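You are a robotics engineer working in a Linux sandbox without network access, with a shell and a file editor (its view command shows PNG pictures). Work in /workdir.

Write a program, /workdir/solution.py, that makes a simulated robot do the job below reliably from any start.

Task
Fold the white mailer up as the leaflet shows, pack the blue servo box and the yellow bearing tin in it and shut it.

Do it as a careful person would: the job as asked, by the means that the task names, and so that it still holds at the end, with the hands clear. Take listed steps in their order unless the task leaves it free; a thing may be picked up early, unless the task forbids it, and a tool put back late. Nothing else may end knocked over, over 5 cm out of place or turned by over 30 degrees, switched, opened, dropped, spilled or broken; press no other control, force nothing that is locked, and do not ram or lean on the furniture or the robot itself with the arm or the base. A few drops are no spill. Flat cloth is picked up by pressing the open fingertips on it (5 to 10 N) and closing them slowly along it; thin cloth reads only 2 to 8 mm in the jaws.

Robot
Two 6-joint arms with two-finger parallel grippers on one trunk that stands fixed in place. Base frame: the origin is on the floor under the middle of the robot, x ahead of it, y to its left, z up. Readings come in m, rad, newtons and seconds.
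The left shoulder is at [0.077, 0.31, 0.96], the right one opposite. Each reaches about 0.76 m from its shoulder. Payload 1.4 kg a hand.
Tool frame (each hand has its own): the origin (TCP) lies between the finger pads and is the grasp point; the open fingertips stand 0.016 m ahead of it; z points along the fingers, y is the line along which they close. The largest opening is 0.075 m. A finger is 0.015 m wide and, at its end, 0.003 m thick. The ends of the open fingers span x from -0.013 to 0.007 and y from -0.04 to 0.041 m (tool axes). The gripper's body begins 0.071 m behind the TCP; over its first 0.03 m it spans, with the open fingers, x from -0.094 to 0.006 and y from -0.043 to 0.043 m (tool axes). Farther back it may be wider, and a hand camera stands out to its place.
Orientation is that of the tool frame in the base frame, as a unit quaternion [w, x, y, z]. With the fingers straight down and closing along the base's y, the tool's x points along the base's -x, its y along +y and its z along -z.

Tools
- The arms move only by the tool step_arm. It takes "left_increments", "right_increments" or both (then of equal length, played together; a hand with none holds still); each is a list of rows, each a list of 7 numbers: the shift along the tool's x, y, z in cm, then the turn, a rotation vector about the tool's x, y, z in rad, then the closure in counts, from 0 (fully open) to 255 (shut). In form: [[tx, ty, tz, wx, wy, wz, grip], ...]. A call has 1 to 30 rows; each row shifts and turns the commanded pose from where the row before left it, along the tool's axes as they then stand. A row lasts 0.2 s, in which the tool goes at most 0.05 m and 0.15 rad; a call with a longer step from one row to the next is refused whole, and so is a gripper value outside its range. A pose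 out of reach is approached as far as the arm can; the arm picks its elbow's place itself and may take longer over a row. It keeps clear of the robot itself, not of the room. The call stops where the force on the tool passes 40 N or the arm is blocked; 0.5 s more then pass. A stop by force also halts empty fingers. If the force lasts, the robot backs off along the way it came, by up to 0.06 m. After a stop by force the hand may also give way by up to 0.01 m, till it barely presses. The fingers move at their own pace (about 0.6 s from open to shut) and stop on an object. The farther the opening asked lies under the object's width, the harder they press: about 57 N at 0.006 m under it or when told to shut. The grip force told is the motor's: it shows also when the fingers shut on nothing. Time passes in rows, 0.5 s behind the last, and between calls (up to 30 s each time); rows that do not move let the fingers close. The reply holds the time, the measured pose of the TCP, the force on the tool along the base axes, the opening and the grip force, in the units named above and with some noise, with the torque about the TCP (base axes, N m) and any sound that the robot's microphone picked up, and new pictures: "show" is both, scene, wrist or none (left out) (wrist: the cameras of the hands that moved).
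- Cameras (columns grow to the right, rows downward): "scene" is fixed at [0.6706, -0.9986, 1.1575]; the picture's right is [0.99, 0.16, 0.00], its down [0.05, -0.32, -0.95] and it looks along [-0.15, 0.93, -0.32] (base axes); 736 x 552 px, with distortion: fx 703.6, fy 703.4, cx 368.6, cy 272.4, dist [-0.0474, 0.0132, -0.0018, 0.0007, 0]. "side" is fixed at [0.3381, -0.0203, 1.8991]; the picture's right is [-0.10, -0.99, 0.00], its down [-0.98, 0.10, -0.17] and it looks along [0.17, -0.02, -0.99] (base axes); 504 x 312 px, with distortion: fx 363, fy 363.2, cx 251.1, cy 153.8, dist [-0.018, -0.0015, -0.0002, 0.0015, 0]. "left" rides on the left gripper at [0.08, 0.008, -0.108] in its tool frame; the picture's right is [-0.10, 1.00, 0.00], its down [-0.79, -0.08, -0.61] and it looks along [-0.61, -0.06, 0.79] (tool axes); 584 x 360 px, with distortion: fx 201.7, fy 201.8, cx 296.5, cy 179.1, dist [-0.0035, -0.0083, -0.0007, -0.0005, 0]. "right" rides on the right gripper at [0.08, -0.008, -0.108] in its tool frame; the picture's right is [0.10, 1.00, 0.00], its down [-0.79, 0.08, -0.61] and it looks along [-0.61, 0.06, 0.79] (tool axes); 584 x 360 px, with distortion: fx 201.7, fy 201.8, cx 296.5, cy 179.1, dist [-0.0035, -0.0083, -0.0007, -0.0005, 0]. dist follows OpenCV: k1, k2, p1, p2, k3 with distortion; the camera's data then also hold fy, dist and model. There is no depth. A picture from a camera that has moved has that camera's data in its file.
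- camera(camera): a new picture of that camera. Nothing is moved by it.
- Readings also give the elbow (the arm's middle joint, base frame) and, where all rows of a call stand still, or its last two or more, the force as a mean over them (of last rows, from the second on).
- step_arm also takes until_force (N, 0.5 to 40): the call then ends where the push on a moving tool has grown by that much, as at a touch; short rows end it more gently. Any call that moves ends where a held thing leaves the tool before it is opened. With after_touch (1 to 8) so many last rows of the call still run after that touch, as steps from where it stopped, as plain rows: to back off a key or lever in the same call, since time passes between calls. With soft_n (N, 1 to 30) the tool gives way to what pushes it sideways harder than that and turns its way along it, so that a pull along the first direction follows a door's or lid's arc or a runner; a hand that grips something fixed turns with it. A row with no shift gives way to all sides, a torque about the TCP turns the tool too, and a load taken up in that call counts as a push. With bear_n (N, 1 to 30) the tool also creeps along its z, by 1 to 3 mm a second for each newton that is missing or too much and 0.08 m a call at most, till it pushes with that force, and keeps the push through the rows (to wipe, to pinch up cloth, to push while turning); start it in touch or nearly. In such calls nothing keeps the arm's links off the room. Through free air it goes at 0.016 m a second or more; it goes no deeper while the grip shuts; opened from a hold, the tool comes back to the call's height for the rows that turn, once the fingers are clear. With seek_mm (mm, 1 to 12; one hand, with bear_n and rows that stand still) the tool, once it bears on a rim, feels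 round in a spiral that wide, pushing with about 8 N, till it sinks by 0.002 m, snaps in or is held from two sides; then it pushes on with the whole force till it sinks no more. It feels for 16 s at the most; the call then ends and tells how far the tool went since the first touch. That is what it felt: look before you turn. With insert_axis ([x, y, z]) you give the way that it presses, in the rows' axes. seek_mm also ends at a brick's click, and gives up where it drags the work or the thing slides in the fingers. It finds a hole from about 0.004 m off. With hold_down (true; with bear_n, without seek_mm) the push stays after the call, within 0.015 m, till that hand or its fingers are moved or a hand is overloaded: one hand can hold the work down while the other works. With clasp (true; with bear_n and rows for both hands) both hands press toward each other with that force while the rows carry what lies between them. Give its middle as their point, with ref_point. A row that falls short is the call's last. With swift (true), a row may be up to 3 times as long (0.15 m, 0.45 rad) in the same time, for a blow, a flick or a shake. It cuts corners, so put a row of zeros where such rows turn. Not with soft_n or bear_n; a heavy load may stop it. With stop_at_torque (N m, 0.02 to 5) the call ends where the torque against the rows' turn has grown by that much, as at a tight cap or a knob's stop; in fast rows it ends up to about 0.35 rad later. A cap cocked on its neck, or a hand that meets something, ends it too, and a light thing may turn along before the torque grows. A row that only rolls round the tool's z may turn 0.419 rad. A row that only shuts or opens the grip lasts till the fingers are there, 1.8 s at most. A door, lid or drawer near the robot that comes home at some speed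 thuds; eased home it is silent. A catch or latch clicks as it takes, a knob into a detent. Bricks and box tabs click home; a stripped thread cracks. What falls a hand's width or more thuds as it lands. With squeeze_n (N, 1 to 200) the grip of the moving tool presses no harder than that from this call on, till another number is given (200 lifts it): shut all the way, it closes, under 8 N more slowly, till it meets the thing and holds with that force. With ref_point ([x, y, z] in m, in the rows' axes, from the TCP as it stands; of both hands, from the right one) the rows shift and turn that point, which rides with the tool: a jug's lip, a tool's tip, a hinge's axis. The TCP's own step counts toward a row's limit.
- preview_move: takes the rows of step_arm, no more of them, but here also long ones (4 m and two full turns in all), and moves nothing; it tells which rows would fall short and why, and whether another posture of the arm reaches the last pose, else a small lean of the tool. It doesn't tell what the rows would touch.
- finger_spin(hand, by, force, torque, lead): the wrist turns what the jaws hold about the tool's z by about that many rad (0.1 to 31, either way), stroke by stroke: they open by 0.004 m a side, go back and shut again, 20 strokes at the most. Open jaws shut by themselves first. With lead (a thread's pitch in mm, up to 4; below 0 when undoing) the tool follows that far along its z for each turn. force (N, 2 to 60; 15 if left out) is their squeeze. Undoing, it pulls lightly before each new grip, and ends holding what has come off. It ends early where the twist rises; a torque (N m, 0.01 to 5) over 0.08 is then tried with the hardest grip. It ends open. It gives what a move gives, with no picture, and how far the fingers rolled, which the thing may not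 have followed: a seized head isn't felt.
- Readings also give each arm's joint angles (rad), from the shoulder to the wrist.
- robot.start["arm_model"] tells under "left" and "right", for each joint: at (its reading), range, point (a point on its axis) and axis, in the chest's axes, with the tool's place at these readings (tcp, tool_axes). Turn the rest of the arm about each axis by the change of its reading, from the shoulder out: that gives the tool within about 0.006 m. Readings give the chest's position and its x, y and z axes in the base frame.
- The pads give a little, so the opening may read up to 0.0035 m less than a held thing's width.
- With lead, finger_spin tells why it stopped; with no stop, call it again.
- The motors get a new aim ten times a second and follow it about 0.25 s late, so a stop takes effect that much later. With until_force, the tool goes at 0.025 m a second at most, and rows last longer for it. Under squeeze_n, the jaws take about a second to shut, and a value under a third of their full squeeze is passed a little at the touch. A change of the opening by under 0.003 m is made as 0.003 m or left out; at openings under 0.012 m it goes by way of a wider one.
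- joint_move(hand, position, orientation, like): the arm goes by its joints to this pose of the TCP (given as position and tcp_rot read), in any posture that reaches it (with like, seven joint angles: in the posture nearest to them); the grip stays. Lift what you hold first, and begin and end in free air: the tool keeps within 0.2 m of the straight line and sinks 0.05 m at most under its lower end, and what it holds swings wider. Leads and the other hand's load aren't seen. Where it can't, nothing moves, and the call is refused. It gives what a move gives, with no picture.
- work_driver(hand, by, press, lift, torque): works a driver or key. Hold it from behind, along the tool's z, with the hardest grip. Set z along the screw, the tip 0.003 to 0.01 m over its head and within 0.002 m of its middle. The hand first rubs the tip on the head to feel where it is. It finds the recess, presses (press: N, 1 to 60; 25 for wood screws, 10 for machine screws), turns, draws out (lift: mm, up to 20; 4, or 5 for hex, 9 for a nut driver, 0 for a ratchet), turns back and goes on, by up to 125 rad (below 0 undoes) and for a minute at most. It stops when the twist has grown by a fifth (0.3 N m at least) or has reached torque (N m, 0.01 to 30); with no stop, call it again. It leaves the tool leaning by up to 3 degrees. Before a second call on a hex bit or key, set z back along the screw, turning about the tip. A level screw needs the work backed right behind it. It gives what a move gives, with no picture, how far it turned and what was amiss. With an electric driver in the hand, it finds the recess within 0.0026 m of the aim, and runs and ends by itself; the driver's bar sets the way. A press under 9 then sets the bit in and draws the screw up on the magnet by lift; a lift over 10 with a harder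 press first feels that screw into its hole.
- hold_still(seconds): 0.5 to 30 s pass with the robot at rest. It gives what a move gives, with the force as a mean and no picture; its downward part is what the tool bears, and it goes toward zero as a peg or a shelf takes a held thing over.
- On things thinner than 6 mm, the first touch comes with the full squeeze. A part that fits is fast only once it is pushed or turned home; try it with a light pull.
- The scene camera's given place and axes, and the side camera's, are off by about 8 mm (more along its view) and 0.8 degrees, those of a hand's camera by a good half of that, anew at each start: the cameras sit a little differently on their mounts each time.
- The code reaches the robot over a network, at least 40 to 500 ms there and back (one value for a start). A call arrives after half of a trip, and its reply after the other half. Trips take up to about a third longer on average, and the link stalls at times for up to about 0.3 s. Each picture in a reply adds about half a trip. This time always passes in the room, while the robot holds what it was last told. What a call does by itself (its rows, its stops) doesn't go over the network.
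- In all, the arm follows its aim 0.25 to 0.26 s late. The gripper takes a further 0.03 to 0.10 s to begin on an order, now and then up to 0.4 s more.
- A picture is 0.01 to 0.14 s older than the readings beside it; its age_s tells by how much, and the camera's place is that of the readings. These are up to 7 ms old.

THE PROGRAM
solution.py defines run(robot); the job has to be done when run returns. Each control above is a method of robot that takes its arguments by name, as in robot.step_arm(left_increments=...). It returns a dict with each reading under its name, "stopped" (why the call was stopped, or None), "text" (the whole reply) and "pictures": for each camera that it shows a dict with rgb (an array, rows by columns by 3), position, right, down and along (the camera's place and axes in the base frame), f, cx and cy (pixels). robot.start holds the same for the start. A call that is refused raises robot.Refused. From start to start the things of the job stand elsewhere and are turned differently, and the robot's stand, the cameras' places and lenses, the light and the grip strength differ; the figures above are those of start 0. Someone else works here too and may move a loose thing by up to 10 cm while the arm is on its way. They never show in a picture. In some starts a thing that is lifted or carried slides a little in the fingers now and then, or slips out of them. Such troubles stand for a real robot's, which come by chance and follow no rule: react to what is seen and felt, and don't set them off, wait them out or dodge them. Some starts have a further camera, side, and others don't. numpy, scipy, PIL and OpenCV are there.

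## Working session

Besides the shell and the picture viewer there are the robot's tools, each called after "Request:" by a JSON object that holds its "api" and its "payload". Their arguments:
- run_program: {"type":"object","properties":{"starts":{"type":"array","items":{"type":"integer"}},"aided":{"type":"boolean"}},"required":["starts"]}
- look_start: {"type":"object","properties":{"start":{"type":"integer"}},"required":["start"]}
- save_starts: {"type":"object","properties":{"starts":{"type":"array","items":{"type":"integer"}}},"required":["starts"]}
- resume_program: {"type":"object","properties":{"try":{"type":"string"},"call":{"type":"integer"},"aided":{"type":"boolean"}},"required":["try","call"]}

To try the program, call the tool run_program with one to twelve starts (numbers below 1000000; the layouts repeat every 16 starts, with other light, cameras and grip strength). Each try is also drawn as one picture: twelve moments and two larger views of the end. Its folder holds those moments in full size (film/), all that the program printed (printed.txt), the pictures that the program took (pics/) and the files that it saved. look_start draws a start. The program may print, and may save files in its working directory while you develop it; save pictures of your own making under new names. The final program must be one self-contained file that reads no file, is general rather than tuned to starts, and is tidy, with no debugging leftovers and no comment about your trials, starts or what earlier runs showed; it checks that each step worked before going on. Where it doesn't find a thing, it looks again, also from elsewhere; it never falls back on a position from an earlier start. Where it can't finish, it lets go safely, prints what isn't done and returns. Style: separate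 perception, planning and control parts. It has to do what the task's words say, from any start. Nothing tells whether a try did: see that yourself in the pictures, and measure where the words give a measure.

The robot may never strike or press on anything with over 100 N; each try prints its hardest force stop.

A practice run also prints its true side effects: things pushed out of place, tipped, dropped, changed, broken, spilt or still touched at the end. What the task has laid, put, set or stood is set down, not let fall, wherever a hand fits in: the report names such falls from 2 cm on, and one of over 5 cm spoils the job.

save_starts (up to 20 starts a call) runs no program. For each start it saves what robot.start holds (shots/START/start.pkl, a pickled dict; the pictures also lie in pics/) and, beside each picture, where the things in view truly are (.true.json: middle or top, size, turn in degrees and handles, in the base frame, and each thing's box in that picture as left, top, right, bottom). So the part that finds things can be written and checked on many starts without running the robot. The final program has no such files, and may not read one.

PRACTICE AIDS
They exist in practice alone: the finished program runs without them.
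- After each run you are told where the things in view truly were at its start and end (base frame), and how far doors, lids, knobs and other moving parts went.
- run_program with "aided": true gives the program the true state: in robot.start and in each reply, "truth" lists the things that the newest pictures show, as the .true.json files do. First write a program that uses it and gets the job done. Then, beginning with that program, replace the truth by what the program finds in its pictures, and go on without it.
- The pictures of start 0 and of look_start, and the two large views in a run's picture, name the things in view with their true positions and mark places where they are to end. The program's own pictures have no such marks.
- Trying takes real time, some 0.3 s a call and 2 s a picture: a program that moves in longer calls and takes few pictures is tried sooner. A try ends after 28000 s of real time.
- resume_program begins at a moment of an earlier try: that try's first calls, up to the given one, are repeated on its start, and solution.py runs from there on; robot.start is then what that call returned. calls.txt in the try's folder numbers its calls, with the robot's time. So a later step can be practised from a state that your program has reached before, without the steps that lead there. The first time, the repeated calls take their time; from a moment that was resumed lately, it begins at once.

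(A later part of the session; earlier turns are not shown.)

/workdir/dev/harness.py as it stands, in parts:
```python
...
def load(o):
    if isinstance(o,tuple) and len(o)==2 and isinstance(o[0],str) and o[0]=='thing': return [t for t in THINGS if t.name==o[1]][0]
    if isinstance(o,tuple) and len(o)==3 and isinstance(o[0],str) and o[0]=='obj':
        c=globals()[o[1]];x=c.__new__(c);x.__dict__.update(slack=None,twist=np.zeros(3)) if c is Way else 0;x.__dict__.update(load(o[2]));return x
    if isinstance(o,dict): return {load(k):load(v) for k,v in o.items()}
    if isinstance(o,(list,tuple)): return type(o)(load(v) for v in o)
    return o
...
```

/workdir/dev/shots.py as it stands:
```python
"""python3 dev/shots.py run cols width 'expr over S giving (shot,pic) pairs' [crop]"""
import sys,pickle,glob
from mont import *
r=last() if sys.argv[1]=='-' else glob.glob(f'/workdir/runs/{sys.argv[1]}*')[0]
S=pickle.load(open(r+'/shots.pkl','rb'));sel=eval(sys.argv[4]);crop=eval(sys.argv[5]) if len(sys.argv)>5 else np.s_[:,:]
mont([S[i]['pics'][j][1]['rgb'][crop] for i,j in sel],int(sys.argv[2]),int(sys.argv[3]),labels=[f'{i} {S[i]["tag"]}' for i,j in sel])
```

```bash
cd /workdir; cat src/55_folds.py
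```

```text
class Layout:
    """A frame on the mailer in which ways are laid out, in mm, degrees and newtons.

    Ways are written for the left hand and the mailer's left side; the right hand takes
    their mirror image.
    """

    def __init__(self, mailer, hand, frame=np.eye(4)):
        self.mailer, self.hand, self.frame = mailer, hand, frame

    def angle(self, crease):
        return self.mailer.angles[crease if crease in PANELS else f"{self.hand} {crease}"]

    def crease(self, name):
        walls = {wall: self.angle(wall) for wall in ("front wall", "back wall")}
        return crease_frame(name if name in PANELS else f"left {name}", walls)

    def within(self, frame):
        return Layout(self.mailer, self.hand, self.frame @ frame)

    def way(self, tip, R, gap=0, push=(0, 0, 0), step=12, rest=0, twist=(0, 0, 0)):
        flip = -SIDE[self.hand]
        frame = self.mailer.place @ np.diag([flip, 1, 1, 1]) @ self.frame
        tool = frame @ tip_at(mm(*tip), R) @ np.diag([1, flip, 1, 1])
        return Way(tool, gap / 1000, frame[:3, :3] @ push, step / 1000, rest, twist=flip * frame[:3, :3] @ twist)

    def behind(self, crease, along, radius, angle, off, R, push=0, inward=0, sideways=0, **pace):
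        """Shut fingertips behind a flap that stands at an angle, pushing it on round its crease."""
        frame, turn = self.crease(crease), rot_x(rad(angle))
        tip = 1000 * apply(frame, mm(along, 0, 1.5) + turn @ mm(0, radius, -off))
        return self.way(tip, R, 0, frame[:3, :3] @ turn @ [sideways, -inward, push], **pace)


FREE = 1000 * Way.FREE


def polar(radius, angle):
    return radius * np.array([np.cos(rad(angle)), np.sin(rad(angle))])


def seconds(time):
    """The rows that a rest of this length takes."""
    return int(5 * time)


def raised(way, height, **pace):
    return Way(pose(mm(0, 0, height)) @ way.tool, way.opening, **pace)


def withdrawn(way, distance, **pace):
    return Way(way.tool @ pose(mm(0, 0, -distance)), way.opening, **pace)


def ready_way(at):
    """Beside the mailer and above its walls, with the hand's camera on it."""
    return at.way((-190, -25, 140), leaning(0, 42, -90), step=FREE, rest=2)


def hold_way(at, x, y, R, force):
    """A shut hand comes down on a flat panel and presses it to the table; and its way off."""
    def tip(height, push=0, y=y, **pace):
        return at.way((x, y, 3 + height + 1000 * tip_drop(R)), R, push=(0, 0, -push), **pace)

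    return ([tip(95, y=-25, step=FREE), tip(25, step=25), tip(0, 1, step=8), tip(0, force, rest=1)],
            [tip(0, 1), tip(12, step=8), tip(95, y=-25, step=25)])


# Each hold's place, attitude and force; the later ones are for a mailer close to the robot.
HOLDS = {"front wall": [(-55, -78, leaning(35, 17, 35), 14), (-55, -78, leaning(15, 14, 15), 14)],
         "back wall": [(-55, 80, leaning(15, 14), 14)],
         "beside the lid's swing": [(-70, -5, leaning(30, 38, 84), 14), (-138, -15, leaning(-10, 15, -165), 15)],
         "on the side flap": [(-145, -20, leaning(8, 33, -90), 15), (-145, -16, leaning(0, 33, -90), 15)],
         "behind the front wall's swing": [(-35, 20, leaning(15, 35, 25), 16)],
         "on the floor": [(-35, 10, leaning(15, 30, 25), 16)]}


def plan_hold(arm, at, kind):
    """The first hold of a kind that keeps well off the robot's trunk, else the freest."""
    return max((hold_way(at, *hold) for hold in HOLDS[kind]), key=lambda ways: min(ease(arm, ways[0]), 1.6))


def score_way(at, tilt, flip):
    """One finger is drawn up to an inner wall's edge and takes it up, while the other holds the blank down."""
    at, R = at.within(at.crease("inner wall")), rot_y(rad(tilt)) @ rot_z(np.pi * flip) @ DOWN

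    def jaws(turn, gap, push=(0, 0), out=0, z=0, **pace):
        heel, turn = [0, out - 25.5, z + max(3, -1.38 * turn)], rot_x(rad(turn))
        return at.way(heel + turn @ [0, 41.5, 6.3 * abs(R[2, 0])], turn @ R, gap, (0, *push), **pace)

    return [jaws(-8, 75, out=15, z=60, step=FREE), jaws(-8, 75, out=15, z=25, step=25),
            jaws(-8, 75, (0, -1.5), 15, step=8, rest=1), jaws(-8, 75, (-1.2, -1.2), step=4, rest=2),
            jaws(-2.3, 75, (-0.5, -3), step=4), jaws(-1.5, 75, (0, -16), rest=2), jaws(-1.5, 45, (0, -16), rest=5),
            jaws(7, 45, (0, -16), step=6), jaws(48, 45, (0, -16), rest=seconds(3)),
            jaws(48, 75, (0, -3), step=20, rest=2), jaws(48, 75, z=30, step=20), jaws(24, 75, z=70, step=FREE)]


def plan_score(arm, at):
    """The way to bend an inner wall up with the hand as upright as its reach allows."""
    return first_free(arm, (score_way(at, tilt, flip) for tilt in sorted(range(-35, 36, 5), key=abs) for flip in (0, 1)))[0]


def tipping_way(at, wall, tilt, peak):
    """While a wall is held to the table the blank is tipped up by an inner wall, which bends that wall's crease.

    Returns the way to the grip, the way up and half back, and the way off for when the wall is let go.
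    """
    crease = at.crease(wall) @ pose(UP * BOARD / 2)

    def jaws(middle, lean, gap, angle=0, **pace):
        tipped = at.within(crease @ pose(R=rot_x(rad(-angle))) @ inverse(crease))
        return side_jaws(tipped, middle, lean, gap, along=34 if wall == "front wall" else -20, tilt=tilt, **pace)

    def grip(angle, rest=0):
        return jaws((90, 25), 45, 0, angle, step=15, rest=rest)

    return ([jaws((145, 75), 50, 34, step=FREE), jaws((142, 38), 55, 34, step=20), jaws((140, 23), 55, 34, rest=1),
             jaws((98, 22), 55, 34, rest=1), jaws((93, 23), 50, 20), grip(0, 5)],
            [grip(peak / 3), grip(peak / 1.5), grip(peak, seconds(2.5)), grip(0.75 * peak), grip(peak / 2)],
            [grip(peak / 4), grip(0), jaws((93, 24), 50, 34, rest=2), jaws((140, 45), 52, 34, step=15), jaws((150, 85), 50, 34, step=25)])


def plan_tipping(arm, at, wall):
    """The way to tip the blank farthest that the arm takes freely."""
    peaks, tilts = ((66, 58, 50), range(0, -31, -6)) if wall == "front wall" else ((50,), (20, 15, 25, 10, 30))
    return max((tipping_way(at, wall, tilt, peak) for peak in peaks for tilt in tilts),
               key=lambda ways: min(ease(arm, sum(ways, [])), 1.2))


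def behind_lid(at, angle, along=-60, off=8, lean=60, push=1.2, **more):
    R = leaning(10 - 10 * min(angle / 60, 1), lean, -85)
    return at.behind("back wall", along, 124, angle, off, R, push, **more)


def lid_lift_way(at):
    """A finger slips under the raised lid and tips lid and back wall up."""
    start = max(at.angle("back wall") - 16, 7)
    entry = behind_lid(at, start, -165, 0, 55, 0, step=20, rest=1)
    return [raised(entry, 60), entry, behind_lid(at, start, -112, 0, 58, 0), behind_lid(at, start + 10, -90, 2, 64, 0.6),
            behind_lid(at, start + 22, -70, 6, 68), *[behind_lid(at, angle, lean=lean) for angle, lean in ((50, 70), (70, 65))],
            behind_lid(at, 90), behind_lid(at, 108, rest=seconds(2.5)), *lid_leave_way(at, (90, 70, 48))]


def lid_leave_way(at, angles):
    return [*[behind_lid(at, angle, push=0, step=25) for angle in angles],
            behind_lid(at, angles[-1], -170, push=0, step=25)]


def back_wall_way(at):
    """The back wall is led over by the lid, then pressed well past upright, as it springs back."""
    start = min(at.angle("back wall") - 12, 70)

    def on_wall(angle, radius, push, inward=0, **pace):
        along, *slant = (np.interp(radius, (47, 70, 90, 105), values) for values in
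                         ((-30, -40, -50, -55), (-25, -18, -10, -5), (33, 40, 48, 54), (10, -17, -45, -65)))
        return at.behind("back wall", along, radius, angle, 7, leaning(*slant), push, inward, **pace)

    return [behind_lid(at, start, -170, push=0, step=FREE), behind_lid(at, start, push=0, step=25),
            *[behind_lid(at, angle) for angle in (70, 90, 110, 125)], behind_lid(at, 138, rest=2),
            on_wall(138, 105, 1.3, 0.8), on_wall(138, 90, 1.5, 1), on_wall(138, 70, 2, 1.3),
            on_wall(138, 47, 3, 1.8, rest=2), on_wall(146, 47, 8), on_wall(153, 47, 14, rest=seconds(4)),
            on_wall(140, 47, 3), on_wall(135, 70, 1, -0.5), on_wall(132, 105, 0.8, -0.5),
            *lid_leave_way(at, (125, 105, 85, 70))]


def front_wall_way(at, bearing):
    """The front wall is pushed well past upright, as it springs back."""
    now = at.angle("front wall")

    def on_wall(angle, radius, off, push=0, **pace):
        toward = np.interp(angle, (55, 132), (bearing, 14))
        return at.behind("front wall", 42, radius, angle, off, leaning(toward, 42, toward - 8), push,
                         inward=-0.6 * (0 < push < 3), **pace)

    under = [on_wall(12, 74, 8, rest=2), on_wall(max(now, 23), 54, 15, 0.7, rest=1)] if now < 45 else [on_wall(now - 22, 54, 12)]
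    rise = [on_wall(angle, radius, off, push) for angle, radius, off, push in (
        (38, 52, 13, 1.5), (55, 50, 10, 2), (75, 51, 7, 2.3), (95, 51, 7, 2.4), (115, 51, 7, 2.4),
        (132, 49, 7, 2.4), (146, 47, 7, 8)) if angle > now + 5]
    rise[1].slack = 0.015
    back = [on_wall(angle, 49, 7, step=25) for angle in (110, 80, 66)]
    return [raised(under[0], 85), raised(under[0], 20, step=0.025), *under, *rise,
            on_wall(153, 47, 7, 14, rest=seconds(3.5)), on_wall(138, 48, 7, 2), *back,
            raised(back[-1], 65, step=0.025)]


def plan_front_wall(arm, at):
    """The way with the finger as far under the front wall as the robot's trunk allows."""
    return first_free(arm, (front_wall_way(at, bearing) for bearing in (45, 39, 33, 27)), 0.8)[0]


def upright_way(at):
    """The front and the back wall, which give a little when their ears are folded, are pushed upright."""
    front = [at.behind("front wall", 55, 50, angle, 7, leaning(15, 40, 7), push, rest=rest)
             for angle, push, rest in ((55, 0, 0), (80, 0.7, 0), (94, 1.2, 3), (62, 0, 0))]
    beside = behind_lid(at, 62, -175, push=0, step=FREE)
    return [raised(front[0], 65), *front, raised(front[-1], 65, step=0.025), ready_way(at), beside,
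            behind_lid(at, 62, push=0, step=25), behind_lid(at, 80, push=0.3), behind_lid(at, 93, push=0.6, rest=3),
            *lid_leave_way(at, (68,))]


def ear_way(at, ear):
    """An ear is pushed round toward its wall, as it springs back; low down, so that the wall stays up."""
    def on_ear(angle, push=0, **pace):
        if ear == "front ear":
            return at.behind(ear, -72, 42, angle, 8, leaning(np.interp(angle, (0, 100), (20, -5)), 40), push, **pace)
        R = leaning(np.interp(angle, (0, 60, 90), (-5, 28, 40)), np.interp(angle, (90, 140), (45, 55)), -88)
        return at.behind(ear, 73, 43, angle, 8, R, push, **pace)

    first, last = at.angle(ear) - 24, 147 if ear == "front ear" else 156
    angles = np.linspace(first, last, int((last - first) / 25) + 2)
    sweep = [on_ear(angle, np.interp(angle, (first, first + 20, 120, 143), (0, 0.7, 0.8, 1.3))) for angle in angles]
    sweep[-1].rest, sweep[np.searchsorted(angles, 50)].slack = seconds(2.5), 0.02
    back = [on_ear(angle, step=25) for angle in (110, 65)]
    if ear == "front ear":
        return [raised(sweep[0], 65), *sweep, *back, raised(back[-1], 75, step=0.025)]
    outward = at.way((-1, 0, 0), DOWN).tool[:3, 3] - at.way((0, 0, 0), DOWN).tool[:3, 3]
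    beside = Way(pose(45 * outward) @ sweep[0].tool, 0, step=0.025)
    return [at.way((-170, 0, 95), leaning(0, 45, -60), step=FREE), raised(beside, 30), beside, *sweep, *back,
            at.way((-170, -5, 95), leaning(20, 45, -70), step=25)]


def side_jaws(at, middle, lean, gap, push=(0, 0), along=-19, tilt=24, step=8, **more):
    """Jaws that close across a side wall; places are (outward, upward) from its lowest crease."""
    R = rot_x(rad(-lean)) @ rot_y(rad(-tilt)) @ DOWN
    return at.within(at.crease("outer wall")).way((along, *middle), R, gap, (0, *push), step, **more)


def upper_finger(at, tip, lean, gap, push=(0, 0), **more):
    return side_jaws(at, tip + polar(gap / 2, -lean), lean, gap, push, **more)


def ridge(outer):
    """The outer wall's upper crease at this angle of the wall."""
    return polar(59, outer) + [0, 1.5]


def side_lift_way(at):
    """A finger slips under the raised inner wall and bends the outer wall's crease.

    It bears close to the inner wall's root, as that crease would give way otherwise.
    """
    radius = np.interp(at.angle("inner wall"), (25, 50), (84, 74))
    return [side_jaws(at, (145, 70), 50, 0, tilt=0, step=FREE), side_jaws(at, (142, 28), 50, 0, tilt=0, step=25),
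            side_jaws(at, (138, 9), 50, 0, tilt=0), side_jaws(at, (radius + 18, 9), 50, 0, (-0.5, 0), tilt=0),
            side_jaws(at, (radius + 3, 15), 56, 0, (-1, 0.5), tilt=0),
            *[side_jaws(at, polar(radius, angle) + [0, 1.5], 60, 0, polar(1.6, angle + 90), tilt=angle / 4, step=12)
              for angle in (20, 40)],
            upper_finger(at, polar(92, 60), 55, 15, polar(0.8, 150), tilt=13),
            upper_finger(at, polar(100, 85), 55, 35, polar(0.8, 170), tilt=18, rest=4),
            upper_finger(at, polar(100, 60), 55, 30, step=20), upper_finger(at, polar(88, 40), 55, 20, step=20),
            upper_finger(at, polar(150, 35), 45, 10, step=20)]


def ridge_crease_way(at):
    """The jaws take the inner wall at its root and bend the crease above the outer wall.

    Returns the way to the grip, the bending, and the way off.
    """
    def jaws(middle, lean, gap, press=0, **pace):
        return side_jaws(at, middle, lean, gap, (-press / 3, -press), along=-36, tilt=17, **pace)

    def astride(outer, bearing, depth, gap, **pace):
        return jaws(ridge(outer) - polar(depth, bearing), 90 - bearing, gap, **pace)

    outer, bearing = at.angle("outer wall"), min(inner_wall_slope(at), 72)
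    depth = min(9, (ridge(outer)[1] - polar(20, bearing)[0] - 9) / np.sin(rad(bearing)))
    return ([astride(outer, bearing, -78, 40, step=FREE), astride(outer, bearing, depth, 40, step=12, rest=2),
             jaws((55, 20), 25, 30), jaws((57, 12), 16, 23, 1, rest=1), jaws((57, 6), 13, 22, 2, step=4),
             jaws((57, 6), 13, 22, 6, rest=1), jaws((57, 4), 16, 0, 8, rest=6)],
            [jaws((57, 4), 16, 0, 8, rest=2), jaws((57, 4), 2, 0, 6, rest=1), jaws((57, 4), -12, 0, 6, rest=seconds(2))],
            [astride(8, 103, -3, 35, rest=2), side_jaws(at, (66, 100), 5, 35, along=-45, step=20)])


def inner_wall_slope(at):
    return sum(at.angle(crease) for crease in SIDE_CREASES)


def round_side(at, angles, low, high, push=(0, 0), room=(0, 0), **pace):
    """One finger behind the outer wall, low mm up it, and one behind the inner wall, high mm up it."""
    outer, top, inner = np.cumsum(angles)
    below = polar(low, outer) + [0, 1.5] + polar(2 + room[0], outer - 90)
    above = ridge(outer) + polar(6.9, top) + polar(high, inner) + polar(2 + room[1], inner - 90)
    span = below - above
    lean = min(deg(np.arctan2(-span[1], span[0])), 57)
    over_table = (above[1] - 14) / np.sin(rad(lean)) if lean > 45 else np.inf
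    return upper_finger(at, above, lean, min(np.hypot(*span), over_table, 72), push, **pace)


def side_raise_way(at):
    """The outer wall goes up, with the inner wall leaning in from its top."""
    now = np.array([at.angle(crease) for crease in SIDE_CREASES])
    start = round_side(at, now, 50, 42, room=(10, 16), step=15, rest=1)
    way = [withdrawn(start, 55), start]
    for outer in np.arange(80, now[0] + 4, -15)[::-1]:
        bent = np.minimum((outer - now[0]) / 30, 1)
        angles = [outer, *(now[1:] + bent * (np.maximum(now[1:], (58, 12)) - now[1:]))]
        way.append(round_side(at, angles, 43, 43, (-outer / 80, 0), (0, max(outer - 40, 0) / 5)))
    return way + [round_side(at, (90, 60, 12), 42, 45, (-2, 0), (0, 8), rest=2)]


def side_yield_way(at):
    """The raised outer wall is held a moment and let spring back half way."""
    clear = round_side(at, (45, 49, 27), 50, 42, room=(10, 16), step=12)
    return [round_side(at, (90, 60, 12), 42, 45, (-2, 0), (0, 8), rest=seconds(1.5)),
            round_side(at, (68, 55, 25), 43, 43, room=(0, 8), step=12), clear, withdrawn(clear, 55)]


def side_roll_way(at):
    """The inner wall is rolled over the ears and down."""
    return [round_side(at, (90, 75, 22), 42, 45, (-2, -0.5), rest=2), round_side(at, (90, 80, 40), 38, 42, (-2, -1), rest=2),
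            round_side(at, (90, 80, 62), 28, 45, (-1, -1), rest=2), round_side(at, (90, 78, 78), 14, 48, (0, -1), rest=2),
            side_jaws(at, (-8, 12), 0, 28, (0, -1), rest=1)]


def side_lock_way(at):
    """The double wall is squeezed till its tabs stand over their slots; then the jaws tip inward, which draws them down.

    Returns the squeezing and the tipping.
    """
    def jaws(gap, press=0, lean=0, twist=0, **pace):
        return side_jaws(at, (-3.5, 14), lean, gap, (0, -press), twist=(twist, 0, 0), **pace)

    return ([jaws(0, 2, rest=8)],
            [jaws(0, 12, -3, 0.4), jaws(0, 12, -12, 1.5, rest=2), jaws(0, 2, -12, 1.5, rest=1), jaws(20, 1, -8, 0.3, rest=1), jaws(17)])


def side_leave_way(at):
    """The jaws open wide enough for a wall that springs apart, and rise."""
    return [side_jaws(at, (-3.5, 23), 0, 75, rest=3), side_jaws(at, (8, 55), 0, 75, step=15), side_jaws(at, (8, 100), 0, 75, step=20)]


def on_lid(at, angle=0):
    """A frame on the lid's hinge, with z up the lid and y out of its back."""
    return at.within(pose(mm(0, 56.5, 60.5), rot_x(rad(angle))))


def lid_jaws(at, x, y, gap, push=(0, 0, 0), **pace):
    """Jaws that close across the upright lid from its side: the front finger x mm out from the wing's crease."""
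    return on_lid(at).way((-87.3 - x, y + gap / 2, 60), leaning(0, 60, 180), gap, push, **pace)


def lid_hold_way(at):
    """A hand grips the raised lid over its wing; and its way off."""
    hinge, slant = pose(mm(0, 56.5, 1.5)), at.angle("back wall") - 90 if at.angle("back wall") < 70 else 0
    lid = at.within(hinge @ pose(R=rot_x(rad(slant))) @ inverse(hinge))
    return ([lid_jaws(at, 110, -22, 44, step=FREE), lid_jaws(lid, 62, -22, 44, step=FREE),
             lid_jaws(lid, -25, -22, 44, step=15), lid_jaws(lid, -25, 0, 0, rest=4)],
            [lid_jaws(lid, -25, -30, 44, rest=2), lid_jaws(lid, 50, -30, 44, step=20), lid_jaws(at, 100, -20, 44, step=FREE)])


def tuck_crease_way(at):
    """The jaws take the tuck flap from the side and bend it forward."""
    def jaws(angle, x, gap, radius=14, step=15, rest=0):
        frame = on_lid(at).within(pose(mm(0, 0, 109.8), rot_x(rad(angle))))
        return frame.way((-x, 0, radius), leaning(0, 60, 0), gap, step=step, rest=rest)

    return [jaws(0, 190, 40, 40, FREE), jaws(0, 110, 40, 30, 20), jaws(0, 52, 40), jaws(0, 52, 0, rest=5),
            jaws(25, 52, 0), jaws(50, 52, 0), jaws(75, 52, 0, rest=4), jaws(45, 52, 0), jaws(42, 52, 30, rest=2),
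            jaws(42, 120, 30, 40, 20), jaws(30, 180, 30, 40, FREE)]


def wing_way(at):
    """The front finger folds a wing against the lid, where the jaws then hold it; and the way off."""
    return ([lid_jaws(at, 100, 22, 16, step=FREE), lid_jaws(at, 38, 22, 16, rest=1),
             lid_jaws(at, 38, 0, 20, (0, -2, 0)), lid_jaws(at, 30, -18, 34, (0, -2, 0)),
             lid_jaws(at, 12, -32, 44, (1.5, -1, 0), rest=2), lid_jaws(at, -10, -36, 48), lid_jaws(at, -28, -30, 42, rest=2),
             lid_jaws(at, -42, -20, 30), lid_jaws(at, -42, -3, 0, rest=seconds(2))],
            [lid_jaws(at, -42, -30, 36), lid_jaws(at, -30, -62, 75, rest=1), lid_jaws(at, 30, -62, 75, step=20),
             lid_jaws(at, 100, -50, 75, step=FREE)])


def over_lid(slant):
    return rot_x(rad(slant)) @ rot_y(rad(-60)) @ DOWN


def wedge(at, lid, tuck, press=0, forward=0, x=52, radius=31, slant=-28, extra=0, **pace):
    """One finger behind the lid and one on the tuck flap, over the crease between them."""
    on_tuck = [0, 109.8] + polar(radius, 90 + tuck) + polar(1.5, tuck)
    across = polar(1, slant)
    gap = max((1.5 - on_tuck[0]) / across[0], 16) + extra
    way = on_lid(at, lid).way((-x, *(on_tuck + across * gap / 2)), over_lid(slant), gap, (0, -forward, 0), **pace)
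    way.push -= press * UP
    return way


def tuck_way(at):
    """The jaws come down over the lid's top and fold the tuck flap in between them."""
    return [at.way((-200, 30, 170), leaning(0, 40, -90), step=FREE),
            wedge(at, 0, -5, x=150, radius=36, slant=-10, extra=8, step=FREE),
            wedge(at, 0, -5, radius=36, slant=-10, extra=8, rest=2),
            wedge(at, 0, 45, 1, 1, extra=6, rest=2), wedge(at, 0, 70, 3, 1, extra=6, rest=2),
            wedge(at, 0, 90, 4, extra=6, rest=2), wedge(at, 0, 110, 5, rest=2)]


def lid_press(at, lid, slant, gap, press=0, x=52, height=0, **pace):
    """The rear finger on the lid's back, with the other one clear of the front wall."""
    finger = 1000 * apply(on_lid(at, lid).frame, mm(-x, 4, 82)) + [0, 0, height]
    return at.way(finger - [0, *polar(gap / 2, slant)], over_lid(slant), gap, (0, 0, -press), **pace)


def shut_way(at):
    """The lid swings down with the tuck flap held in, and is pressed home."""
    return [*[wedge(at, lid, 113, press, forward, rest=2) for lid, press, forward in (
                (8, 7, 1.5), (16, 5, 1), (28, 3, 0.5), (40, 2, 0.3), (52, 1.5, 0), (60, 1.3, 0), (68, 1.3, 0))],
            *[lid_press(at, *values, rest=2) for values in (
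                (70, 20, 40, 1.5), (72, 5, 55, 1.5), (80, 3, 55, 2), (90, 3, 55, 3), (90, 3, 55, 8))],
            lid_press(at, 90, 3, 55, height=20), lid_press(at, 90, 3, 55, x=100, height=70, step=FREE)]


def grasp_for(thing, lean):
    """The tool's pose in a thing's frame when it holds the thing across its width."""
    R = leaning(0, lean)
    return tip_at(mm(thing.grip + 11 * R[0, 2], 0, 4 + 6 * R[0, 2]), R)


def pick_way(grip):
    """Down to a thing with open jaws, and the grip."""
    low = Way(grip, OPENING, step=0.01, rest=1)
    return [raised(low, 85, rest=2), raised(low, 38, step=0.025), low, Way(grip, 0, rest=7)]


def plan_pick(arm, thing, place, leans, near=None):
    """The grasp that the arm takes most freely, turned much like the pose near: the tool's pose and its lean."""
    for lean in leans:
        grips = [place @ pose(R=rot_z(rad(turn))) @ grasp_for(thing, lean) for turn in thing.turns]
        scores = np.array([ease(arm, pick_way(grip)) for grip in grips])
        if scores.max() >= 0.6:
            turns = [0 if near is None else gap(grip, near)[1] for grip in grips]
            return grips[np.argmax(np.where(scores >= 0.6, np.minimum(scores, 4) - 10 * np.array(turns), -np.inf))], lean
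    raise Hindered(f"the {thing.name} is out of reach")


def parking(arm, thing, place, mailer, table):
    """Where a thing should lie while the mailer is folded."""
    side = -SIDE[arm.hand]
    with suppress(Hindered):
        if side * place[1, 3] > 0.395 and plan_pick(arm, thing, place, [PACKING_LEAN]):
            return place
    x, y = (v.ravel() for v in np.meshgrid(np.arange(0.39, 0.52, 0.01), side * np.arange(0.36, 0.49, 0.01)))
    spots = np.column_stack([x, y, np.full(len(x), TABLE_Z)])
    to_blank = np.linalg.norm(spots[:, None] - apply(mailer.place, RIM), axis=2).min(1)
    crowded = np.maximum(0.06 - table.room(spots), 0) + np.maximum(0.07 - to_blank, 0)
    cost = 20 * crowded + 5 * np.maximum(0.42 - abs(y), 0) + np.linalg.norm(spots - place[:3, 3], axis=1)
    spot = spots[cost.argmin()]
    return on_table(*spot[:2], np.arctan2(*(spot - arm_root(arm.hand))[1::-1]))


def put_way(thing, grip, height):
    """Down from a height till the thing stands; and the way off with the jaws loosened."""
    low, loose = Way(grip, 0, -2 * UP, step=0.006, rest=1), Way(grip, thing.size[1] + 0.009, rest=3)
    down = [raised(low, height, step=0.02), *([raised(low, 18, step=0.015)] if height > 30 else []), low]
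    return down, [loose, withdrawn(raised(loose, 3), 75, step=0.015)]


def shift_ways(thing, grip, goal):
    """A held thing is carried just over the table to another place; and the way off."""
    down, off = put_way(thing, goal, 15)
    return [raised(Way(grip, 0), 15, step=0.01), *down], off


def footprint(thing, place, mailer):
    """Points all over a thing's under side, in mm in the mailer."""
    x, y = (v.ravel() for v in np.meshgrid(*[np.linspace(-0.5, 0.5, 9)] * 2))
    points = np.column_stack([x, y, 0 * x])[(np.hypot(x, y) <= 0.5) | (not thing.round)] * thing.size
    return 1000 * apply(inverse(mailer.place) @ place, points)


def lies_inside(thing, place, mailer):
    return (abs(footprint(thing, place, mailer)[:, :2]) < (98, 63)).all()


def free_slot(thing, taken):
    """The thing's own place in the mailer, or the nearest one where it and the jaws keep off these points."""
    slots = np.array([(x, y) for x in range(-44, 45, 4) for y in range(-14, 15, 4)] + [thing.slot])
    apart = abs(slots[:, None] - np.reshape(taken, (-1, 3))[:, :2])
    clashes = (apart < 500 * thing.size[[1, 0]] + (12, 3)).all(2).sum(1)
    return slots[np.argmin(100 * clashes + np.linalg.norm(slots - thing.slot, axis=1))]


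def pack_ways(mailer, hand, thing, grip, slot):
    """A held thing is carried low up to the mailer, over its front corner and in; and the way off."""
    def over(x, y, height=0, opening=0, **pace):
        place = mailer.place @ pose(mm(x, y, 3 + height), rot_z(np.pi / 2))
        return Way(place @ grasp_for(thing, PACKING_LEAN), opening, **pace)

    (x, y), beside = slot, 190 * SIDE[hand]
    down, off = put_way(thing, over(x, y).tool, 76)
    return ([raised(Way(grip, 0), 22, step=0.012), over(beside, y - 35, 20), over(beside, y - 35, 82, step=0.025),
             over(x, y - 35, 80, step=0.025), *down],
            [*off, over(x, y - 50, 92, off[0].opening)])


PACKING_LEAN = 32
```

```bash
cd /workdir; cat src/60_control.py src/50_planning.py
```

```text
# ======================================================================================
# Control
# ======================================================================================

SLIPPED = r"row (\d+).*left the tool"
BARELY_SHORT = r"out of reach.*?row (\d+).*short by 0\.0(0\d*)? m and 0\.0"


def read_pose(reply, hand):
    w, x, y, z = reply[f"{hand}_tcp_rot"]
    return pose(reply[f"{hand}_position"], Rotation.from_quat([x, y, z, w]).as_matrix())


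class Hands:
    """Moves both hands in true poses, making up for the joints' errors and friction."""

    ROWS_PER_CALL = 30

    def __init__(self, robot):
        self.robot, self.reply = robot, robot.start
        self.cameras = list(robot.start["pictures"])
        self.arms, self.command, self.goal, self.aim, self.heading = {}, {}, {}, {}, {}
        for hand in HANDS:
            tool = read_pose(self.reply, hand)
            seat = inverse(tool) @ View(robot.start["pictures"][hand]).pose
            self.arms[hand] = ArmModel(hand, seat)
            self.command[hand] = tool
            self.goal[hand] = Way(tool, self.reply[f"{hand}_gripper_width"])
            self.aim[hand], self.heading[hand] = self.joints(hand), np.zeros(6)
        self.friction = {hand: JOINT_FRICTION.copy() for hand in HANDS}
        self.fixed, self.clicks = {}, 0

    def joints(self, hand):
        return backward(hand, read_pose(self.reply, hand))

    def tool(self, hand):
        """Where the hand truly is."""
        q = self.joints(hand)
        flex = JOINT_FLEX * joint_load(hand, q, self.goal[hand].push, self.goal[hand].twist)
        return self.arms[hand].tool(q - flex, self.heading[hand])

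    def lack(self, hand):
        """The way from the fingertips to their goal."""
        return apply(self.goal[hand].tool, TIP) - apply(self.tool(hand), TIP)

    def width(self, hand):
        return self.reply[f"{hand}_gripper_width"]

    def grips(self, hand, width, slack):
        """Whether the jaws, given time to shut, press on something about this wide."""
        if self.reply[f"{hand}_gripper_force"] < 8 or self.width(hand) > width + slack:
            self.reply = self.robot.hold_still(seconds=1.0)
        return abs(self.width(hand) - width) < slack and self.reply[f"{hand}_gripper_force"] > 3

    def recalibrated(self):
        """Restate the hands' goals after their models have changed."""
        for hand in HANDS:
            self.goal[hand].tool = self.arms[hand].tool(self.aim[hand], self.heading[hand])

    def look(self, camera):
        view = View(self.robot.camera(camera=camera)["pictures"][camera])
        if camera in HANDS:
            view.pose = self.tool(camera) @ self.arms[camera].camera_in_tool()
        elif camera in self.fixed:
            view.pose = self.fixed[camera]
        return view

    def _rows(self, hand, way):
        """The increments that take the command to one point of a way."""
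        arm = self.arms[hand]
        q = arm.joints(way.tool, self.heading[hand])
        self.heading[hand] = np.clip(self.heading[hand] + (q - self.aim[hand]) / 0.002, -1, 1)
        self.aim[hand], self.goal[hand] = q, way
        lead = self.friction[hand] * self.heading[hand]
        lead += joint_load(hand, q, way.push, way.twist) * (1 / JOINT_STIFFNESS + JOINT_FLEX)
        return self._row_to(hand, q + lead)

    def _row_to(self, hand, q):
        target = forward(hand, np.clip(q, JOINT_LOW + 0.003, JOINT_HIGH - 0.003))
        step = inverse(self.command[hand]) @ target
        shift, turn = step[:3, 3], rot_log(step[:3, :3])
        part = min(1, 0.048 / (np.linalg.norm(shift) + 1e-9), 0.145 / (np.linalg.norm(turn) + 1e-9))
        self.command[hand] = self.command[hand] @ nudge(part * np.concatenate([shift, turn]))
        closure = int(round(255 * np.clip(1 - self.goal[hand].opening / OPENING, 0, 1)))
        return [*map(float, 100 * part * shift), *map(float, part * turn), closure]

    def _send(self, rows, **options):
        self.reply = self.robot.step_arm(**{f"{h}_increments": r for h, r in rows.items()}, **options)
        self.clicks += sum(heard.count("click") for heard in re.findall(r"heard:.*", self.reply["text"]))
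        if self.reply["stopped"] or "out of reach" in self.reply["text"]:
            for hand in HANDS if self.reply["stopped"] else rows:
                self.command[hand] = read_pose(self.reply, hand)
                self._yield(hand)
            return False
        return True

    def _yield(self, hand):
        """Let the hand's next way begin where it is."""
        self.aim[hand], self.heading[hand] = self.joints(hand), np.zeros(6)
        self.goal[hand] = Way(self.tool(hand), self.goal[hand].opening)

    def move(self, ways, squeeze=None, carrying=False):
        """Take the hands along their ways together: {hand: a pose, a Way or a list of them}.

        They go on after a pose that was all but reached and, unless they are carrying something,
        when card slips from between the fingers.
        """
        ways = {h: [w if isinstance(w, Way) else Way(w) for w in (v if isinstance(v, list) else [v])]
                for h, v in ways.items()}
        dense = self._fill_in(ways) if ways else {}
        for hand, way in dense.items():
            for point in way:
                wanted, point.tool = point.tool, self.arms[hand].within_reach(point.tool)
                if gap(wanted, point.tool)[1] > rad(14):
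                    raise Hindered(f"the {hand} hand cannot reach its way")
        options = {"squeeze_n": squeeze} if squeeze else {}
        while left := len(next(iter(dense.values()), ())):
            checks = [k + 1 for way in dense.values() for k, point in enumerate(way) if point.slack]
            done, resting = min(left, self.ROWS_PER_CALL, *checks), dict(self.goal)
            rows = {hand: [self._rows(hand, point) for point in way[:done]] for hand, way in dense.items()}
            if not self._send(rows, **options):
                harmless = re.search(BARELY_SHORT, self.reply["text"]) or not carrying and re.search(SLIPPED, self.reply["text"])
                if not harmless:
                    raise Hindered((self.reply["stopped"] or "a pose was out of reach").split(" (the readings")[0])
                done = int(harmless[1])
                dense = {hand: dense[hand] + dense[hand][-1:] if hand in dense else [resting[hand]] * (left + 1)
                         for hand in HANDS}
            for hand in rows:
                if np.linalg.norm(self.lack(hand)) > (self.goal[hand].slack or 0.035):
                    self._yield(hand)
                    raise Hindered(f"the {hand} hand was held back")
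            dense, options = {hand: way[done:] for hand, way in dense.items()}, {}

    def settle(self, *hands):
        """Make up for what the fingertips still lack of their goals along the table."""
        self.move({hand: Way(pose(self.lack(hand) * [1, 1, 0]) @ self.goal[hand].tool, push=self.goal[hand].push, step=0.006, rest=1)
                   for hand in hands})

    def _fill_in(self, ways):
        """The ways with one point for each row."""
        dense = {hand: [self.goal[hand]] for hand in ways}
        for k in range(max(map(len, ways.values()))):
            legs = {h: (dense[h][-1], v[k] if k < len(v) else dense[h][-1]) for h, v in ways.items()}
            paths = {hand: self._path(hand, *leg) for hand, leg in legs.items()}
            count = max(self._row_count(hand, paths[hand], *leg) for hand, leg in legs.items())
            rest = max(v[k].rest for v in ways.values() if k < len(v))
            for hand, (a, b) in legs.items():
                opening = a.opening if b.opening is None else b.opening
                dense[hand] += [Way(paths[hand](t), opening, a.push + t * (b.push - a.push),
                                    twist=a.twist + t * (b.twist - a.twist))
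                                for t in [*(np.arange(1, count + 1) / count)] + [1] * rest]
                dense[hand][-1].slack = b.slack if b is not a else None
        return {hand: way[1:] for hand, way in dense.items()}

    def _path(self, hand, a, b):
        """The poses along a leg: straight where it is slow, else evenly by the joints but no lower."""
        if b.step < Way.FREE:
            return lambda t: blend(a.tool, b.tool, t)
        first, last = backward(hand, a.tool), backward(hand, b.tool)

        def between(t):
            tool, straight = forward(hand, first + t * (last - first)), blend(a.tool, b.tool, t)
            return pose(UP * max(straight[2, 3] - tool[2, 3], 0)) @ tool

        return lambda t: b.tool if t == 1 else between(t)

    @staticmethod
    def _row_count(hand, path, a, b):
        tools = [path(t) for t in np.linspace(0, 1, 5)]
        shift, turn = 4 * np.max([gap(*pair) for pair in zip(tools, tools[1:])], 0)
        swing = np.abs(backward(hand, b.tool) - backward(hand, a.tool)).max()
        rows = max(shift / b.step, turn / min(0.125, 6 * b.step), swing / 0.125,
                   np.linalg.norm(b.push - a.push) / 6, np.linalg.norm(b.twist - a.twist) / 0.2)
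        return max(1, int(np.ceil(rows - 1e-3)))


# ======================================================================================
# Planning
# ======================================================================================

class Way:
    """A point on a hand's way: its true pose, opening (m), and the push (N) and twist (N m) it is to give.

    The step is the longest row (m) on the leg that leads there and rest is rows spent there.
    With a slack (m), the hand goes on only if it has come that near.
    """

    FREE = 0.03

    def __init__(self, tool, opening=None, push=(0, 0, 0), step=FREE, rest=0, slack=None, twist=(0, 0, 0)):
        self.tool, self.opening = tool, opening
        self.push, self.twist = np.asarray(push, float), np.asarray(twist, float)
        self.step, self.rest, self.slack = step, rest, slack


UP = np.array([0.0, 0.0, 1.0])
HAND_CORNERS = np.array([mm(x, y, z) for xs, ys, zs in (((105,), (-20, 20), (-96, -129)),
                                                        ((-94, 8), (-48, 48), (-54, -84)),
                                                        ((-74, -14), (-28, 28), (-120, -160, -200)))
                         for x in xs for y in ys for z in zs])
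SHELF_X, SHELF_Z = 0.16, 0.905


def leaning(bearing, lean, roll=0):
    """Tool axes with the fingers leaning toward a bearing; unrolled, the camera trails (degrees)."""
    return rot_z(rad(bearing)) @ rot_y(-rad(lean)) @ DOWN @ rot_z(rad(roll))


def tip_at(point, R):
    """The tool's pose with the middle of the fingertips at a point."""
    return pose(point - R @ TIP, R)


def tip_drop(R, opening=0.0):
    """How far the fingertips' lowest corner lies under their middle."""
    return 0.0063 * abs(R[2, 0]) + (0.004 + opening / 2) * abs(R[2, 1])


def ease(arm, tools):
    """How freely an arm takes these poses: from 1 on, clear of its joints' ends and the trunk."""
    worst = np.inf
    for tool in tools:
        tool = getattr(tool, "tool", tool)
        corners = apply(tool, HAND_CORNERS)
        body = np.maximum(corners[:, 0] - SHELF_X, corners[:, 2] - SHELF_Z).min()
        worst = min(worst, joint_room(arm.joints(tool)) / 0.08, body / 0.025)
        if worst < 0:
            break
    return worst


def first_free(arm, plans, enough=1.0):
    """The first of these ways that the arm takes freely, else the freest; and its ease."""
    best = (None, -np.inf)
    for plan in plans:
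        score = ease(arm, plan)
        if score > best[1]:
            best = (plan, score)
        if score >= enough:
            break
    return best


# Nooks in the flat blank's rim: a fingertip's place in them, the way out, and the bearings in
# which it can push on the two edges.
NOOKS = [(mm(side * x, y, 0), unit([side * out_x, out_y, 0]), [90 + side * (bearing - 90) for bearing in pushes])
         for side in (1, -1)
         for x, y, out_x, out_y, pushes in ((154, 63, 1, 1, (180, 270)), (154, -63, 1, -1, (180, 90)),
                                            (110, 121, 1, 0.3, (127, 265)), (90, 227, 1, 0.8, (180, 251)))]
NOOKS.append((mm(0, -116, 0), unit([0, -1, 0]), (45, 135)))
CAGES = [(a, b) for a in NOOKS for b in NOOKS
         if a is not b and min(unit(a[0] - b[0]) @ a[1], unit(b[0] - a[0]) @ b[1]) > 0.45]
BLANK_MIDDLE, BLANK_RADIUS = mm(0, 56, 0), 0.13


def cage_effort(cage, start, end):
    """How hard two fingertips in these nooks must push to slide the blank, as a multiple of its friction."""
    pushes = []
    for spot, _, bearings in cage:
        for bearing in rad(np.add.outer(bearings, (-10, 10)).ravel()):
            push = np.array([np.cos(bearing), np.sin(bearing), 0])
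            pushes.append([*push[:2], np.cross(spot - BLANK_MIDDLE, push)[2] / BLANK_RADIUS])
    efforts = []
    for t in (0, 0.45, 0.9):
        step = inverse(blend(start, end, t)) @ blend(start, end, t + 0.1)
        drag = unit([*(apply(step, BLANK_MIDDLE) - BLANK_MIDDLE)[:2], BLANK_RADIUS * yaw_of(step)])
        best = linprog(np.ones(len(pushes)), A_eq=np.transpose(pushes), b_eq=drag)
        efforts.append(best.fun if best.success else np.inf)
    return max(efforts)


def cage_way(start, end, nook, opposite, R):
    """A fingertip goes down into a nook of the blank, takes it along and leaves it."""
    blanks = [blend(start, end, t) for t in np.linspace(0, 1, 7)]
    spots = np.array([apply(T, nook[0]) for T in blanks]) + UP * tip_drop(R)
    inward = np.array([T[:3, :3] @ unit(opposite[0] - nook[0]) for T in blanks])
    onward = np.gradient(spots, axis=0)
    onward /= np.linalg.norm(onward, axis=1)[:, None] + 0.002
    beside = spots[0] + 0.015 * start[:3, :3] @ nook[1]
    leave = 0.007 * end[:3, :3] @ nook[1]

    def at(spot, push=(0, 0, 0), **pace):
        return Way(tip_at(spot, R), 0, push, **pace)

    return [at(beside + 0.06 * UP), at(beside + 0.025 * UP), at(beside, -2 * UP, step=0.008, rest=1),
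            at(spots[0], 2.6 * inward[0] - 2 * UP, step=0.006, rest=1),
            *[at(spots[k], inward[k] + 1.6 * onward[k] - 2 * UP, step=0.012) for k in range(7)],
            at(spots[-1], inward[-1] + 1.6 * onward[-1] - 2 * UP, rest=1),
            at(spots[-1], inward[-1] - 2 * UP), at(spots[-1] + leave + 0.002 * UP, step=0.004),
            at(spots[-1] + 2 * leave + 0.06 * UP, step=0.02)]


def work_place(table, x, before=0.045, behind=0.06):
    """The mailer square before the robot, about x ahead, with so much free table before and behind its middle."""
    xs = np.arange(0.31, 0.47, 0.005)
    needs = [(dx, y) for dx in (-before, behind) for y in (-0.07, 0, 0.07)]
    crowded = sum(np.maximum(0.012 - table.room(np.column_stack([xs + dx, 0 * xs + y])), 0) for dx, y in needs)
    return on_table(xs[np.argmin(10 * crowded + abs(xs - x))], 0, rad(-90))


def sweeps_clear(table, start, end):
    """Whether the blank's far rim meets nothing on its way."""
    rims = np.array([apply(blend(start, end, t), RIM) for t in np.linspace(0, 1, 6)])
    rooms = np.where(rims[..., 0] > 0.5, table.room(rims), 1).min(1)
    return rooms[1:].min() >= min(rooms[0], 0.004) - 0.004


def plan_stroke(arms, blank, end, table, cages):
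    """Ways for both hands that slide the blank to a place in one stroke, or None."""
    choices = []
    for cage in cages:
        spots = np.array([apply(blend(blank, end, t), [nook[0] for nook in cage]) for t in (0, 0.5, 1)])
        across = spots[:, 0] - spots[:, 1]
        reach = max(np.linalg.norm(spots[:, k] - arm_root(hand), axis=1).max() for k, hand in enumerate(HANDS))
        if table.room(spots).min() < 0.02 or (across[:, 1] + 0.25 * abs(across[:, 0])).min() < 0.16 or reach > 0.64:
            continue
        ways, cost = {}, cage_effort(cage, blank, end)
        for hand, nook, opposite, spot in zip(HANDS, cage, cage[::-1], spots[1]):
            if cost < 3.5:
                bearing = deg(np.arctan2(*(spot - arm_root(hand))[1::-1]))
                ways[hand], score = first_free(arms[hand], (
                    cage_way(blank, end, nook, opposite, leaning(bearing, lean, roll * SIDE[hand]))
                    for lean in (0, 7, 14, 20) for roll in (0, 45, -45, 80, -80)), 1.5)
                cost += 10 * (1 + ways[hand][0].tool[2, 2]) if score >= 1 else np.inf
        if cost < 3.5:
            choices.append((cost, ways))
    return min(choices, key=lambda choice: choice[0])[1] if choices else None


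def plan_slide(arms, mailer, goal, table):
    """Ways for both hands that slide the blank as far toward a goal as one stroke can; and where it ends."""
    def remoteness(place):
        distance, turn = gap(place, goal)
        return distance + 0.3 * turn

    blank = mailer.place
    cages = [cage for cage in CAGES if mailer.angles["front wall"] < 8 or min(nook[0][1] for nook in cage) > 0]
    turn = np.clip(wrap(yaw_of(goal) - yaw_of(blank)), -rad(65), rad(65))
    ends = [on_table(*(blank[:2, 3] + shift * (goal[:2, 3] - blank[:2, 3]) + mm(ahead, 0)), yaw_of(blank) + part * turn)
            for part in (1, 0.7, 0.45, 0.25, 0) for shift in (1, 0.5, 0) for ahead in (0, -20, -45, 30)]
    ends = [end for end in ends if remoteness(end) < 0.85 * remoteness(blank) and table.room(apply(end, BLANK_MIDDLE)) > 0.06]
    for end in sorted(ends, key=lambda end: remoteness(end) + (not sweeps_clear(table, blank, end))):
        if ways := plan_stroke(arms, blank, end, table, cages):
            return ways, end
    raise Unfinished("sliding the blank into reach")
```

```bash
cd /workdir/dev; cat > lst.py <<'E'
import sys,pickle,glob
S=pickle.load(open(glob.glob(f'/workdir/runs/{sys.argv[1]}*')[0]+'/shots.pkl','rb'))
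print(' | '.join(f"{i}:{s['kind'][0]} {s['tag']} {''.join(n[:2] for n,_ in s['pics']) if len(s['pics'])<4 else len(s['pics'])}" for i,s in enumerate(S)))
E
python3 lst.py 108_start26; ls -la ../runs/108_start26/shots.pkl; du -sh ../runs; df -h /workdir | tail -1
```

```text
0:s look_round #45 20 | 1:t check #51 4 | 2:t pick #53 le | 3:t check #61 4 | 4:t check #66 4 | 5:l gather #71 4 | 6:l gather #80 4 | 7:l gather #89 4 | 8:l gather #98 4 | 9:l gather #106 4 | 10:l gather #118 4 | 11:l gather #129 4 | 12:l gather #138 4 | 13:l gather #148 4 | 14:l gather #158 sclesi | 15:l gather #171 4 | 16:l gather #180 4 | 17:l gather #188 sclesi | 18:l gather #199 sclesi | 19:l gather #211 scrisi | 20:l gather #218 scrisi | 21:l gather #226 scrisi | 22:l gather #232 scrisi | 23:l gather #240 sclesi | 24:l gather #248 sclesi | 25:l gather #254 sclesi | 26:l gather #273 4 | 27:l gather #289 4 | 28:t gather #294 4 | 29:t pick #296 le | 30:l gather #305 4 | 31:t gather #309 4 | 32:t gather #313 4 | 33:t pick #315 ri | 34:l gather #324 4 | 35:t gather #328 4 | 36:l gather #337 scrisi | 37:l gather #346 scrisi | 38:l gather #357 4
-rw-r--r-- 1 agent agent 110930623 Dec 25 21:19 ../runs/108_start26/shots.pkl
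4.6G	../runs
/dev/vda        252G  6.1G   76G   8% /
```

```bash
cd /workdir/dev; python3 shots.py 108_start26 3 600 "[(i,j) for i in (13,18,25,36) for j in range(4) if j<len(S[i]['pics']) and (i,j) not in ((13,3),)][:12]"; cat mont.py
```

```text
import sys,cv2,numpy as np,glob,pickle
def mont(ims,cols,w,out='/tmp/a.png',labels=None):
    h=max(int(i.shape[0]*w/i.shape[1]) for i in ims);T=[]
    for k,i in enumerate(ims):
        t=np.zeros((h,w,3),np.uint8);hh=int(i.shape[0]*w/i.shape[1]);t[:hh]=cv2.resize(i,(w,hh),interpolation=cv2.INTER_AREA if w<i.shape[1] else cv2.INTER_CUBIC)
        if labels: cv2.putText(t,str(labels[k]),(4,16),0,0.5,(255,40,40),1,cv2.LINE_AA)
        T.append(t)
    while len(T)%cols: T.append(np.zeros_like(T[0]))
    cv2.imwrite(out,np.vstack([np.hstack(T[i:i+cols]) for i in range(0,len(T),cols)])[...,::-1])
def last(): return sorted(glob.glob('/workdir/runs/*'),key=lambda s:int(s.split('/')[-1].split('_')[0]))[-1]
if __name__=='__main__':
    S=pickle.load(open(last()+'/shots.pkl','rb'))
    idx=eval(sys.argv[3]) if len(sys.argv)>3 else range(len(S))
    mont([S[i]['pic']['rgb'] for i in idx],int(sys.argv[1]),int(sys.argv[2]),labels=[f'{i} {S[i]["tag"]}' for i in idx])
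```

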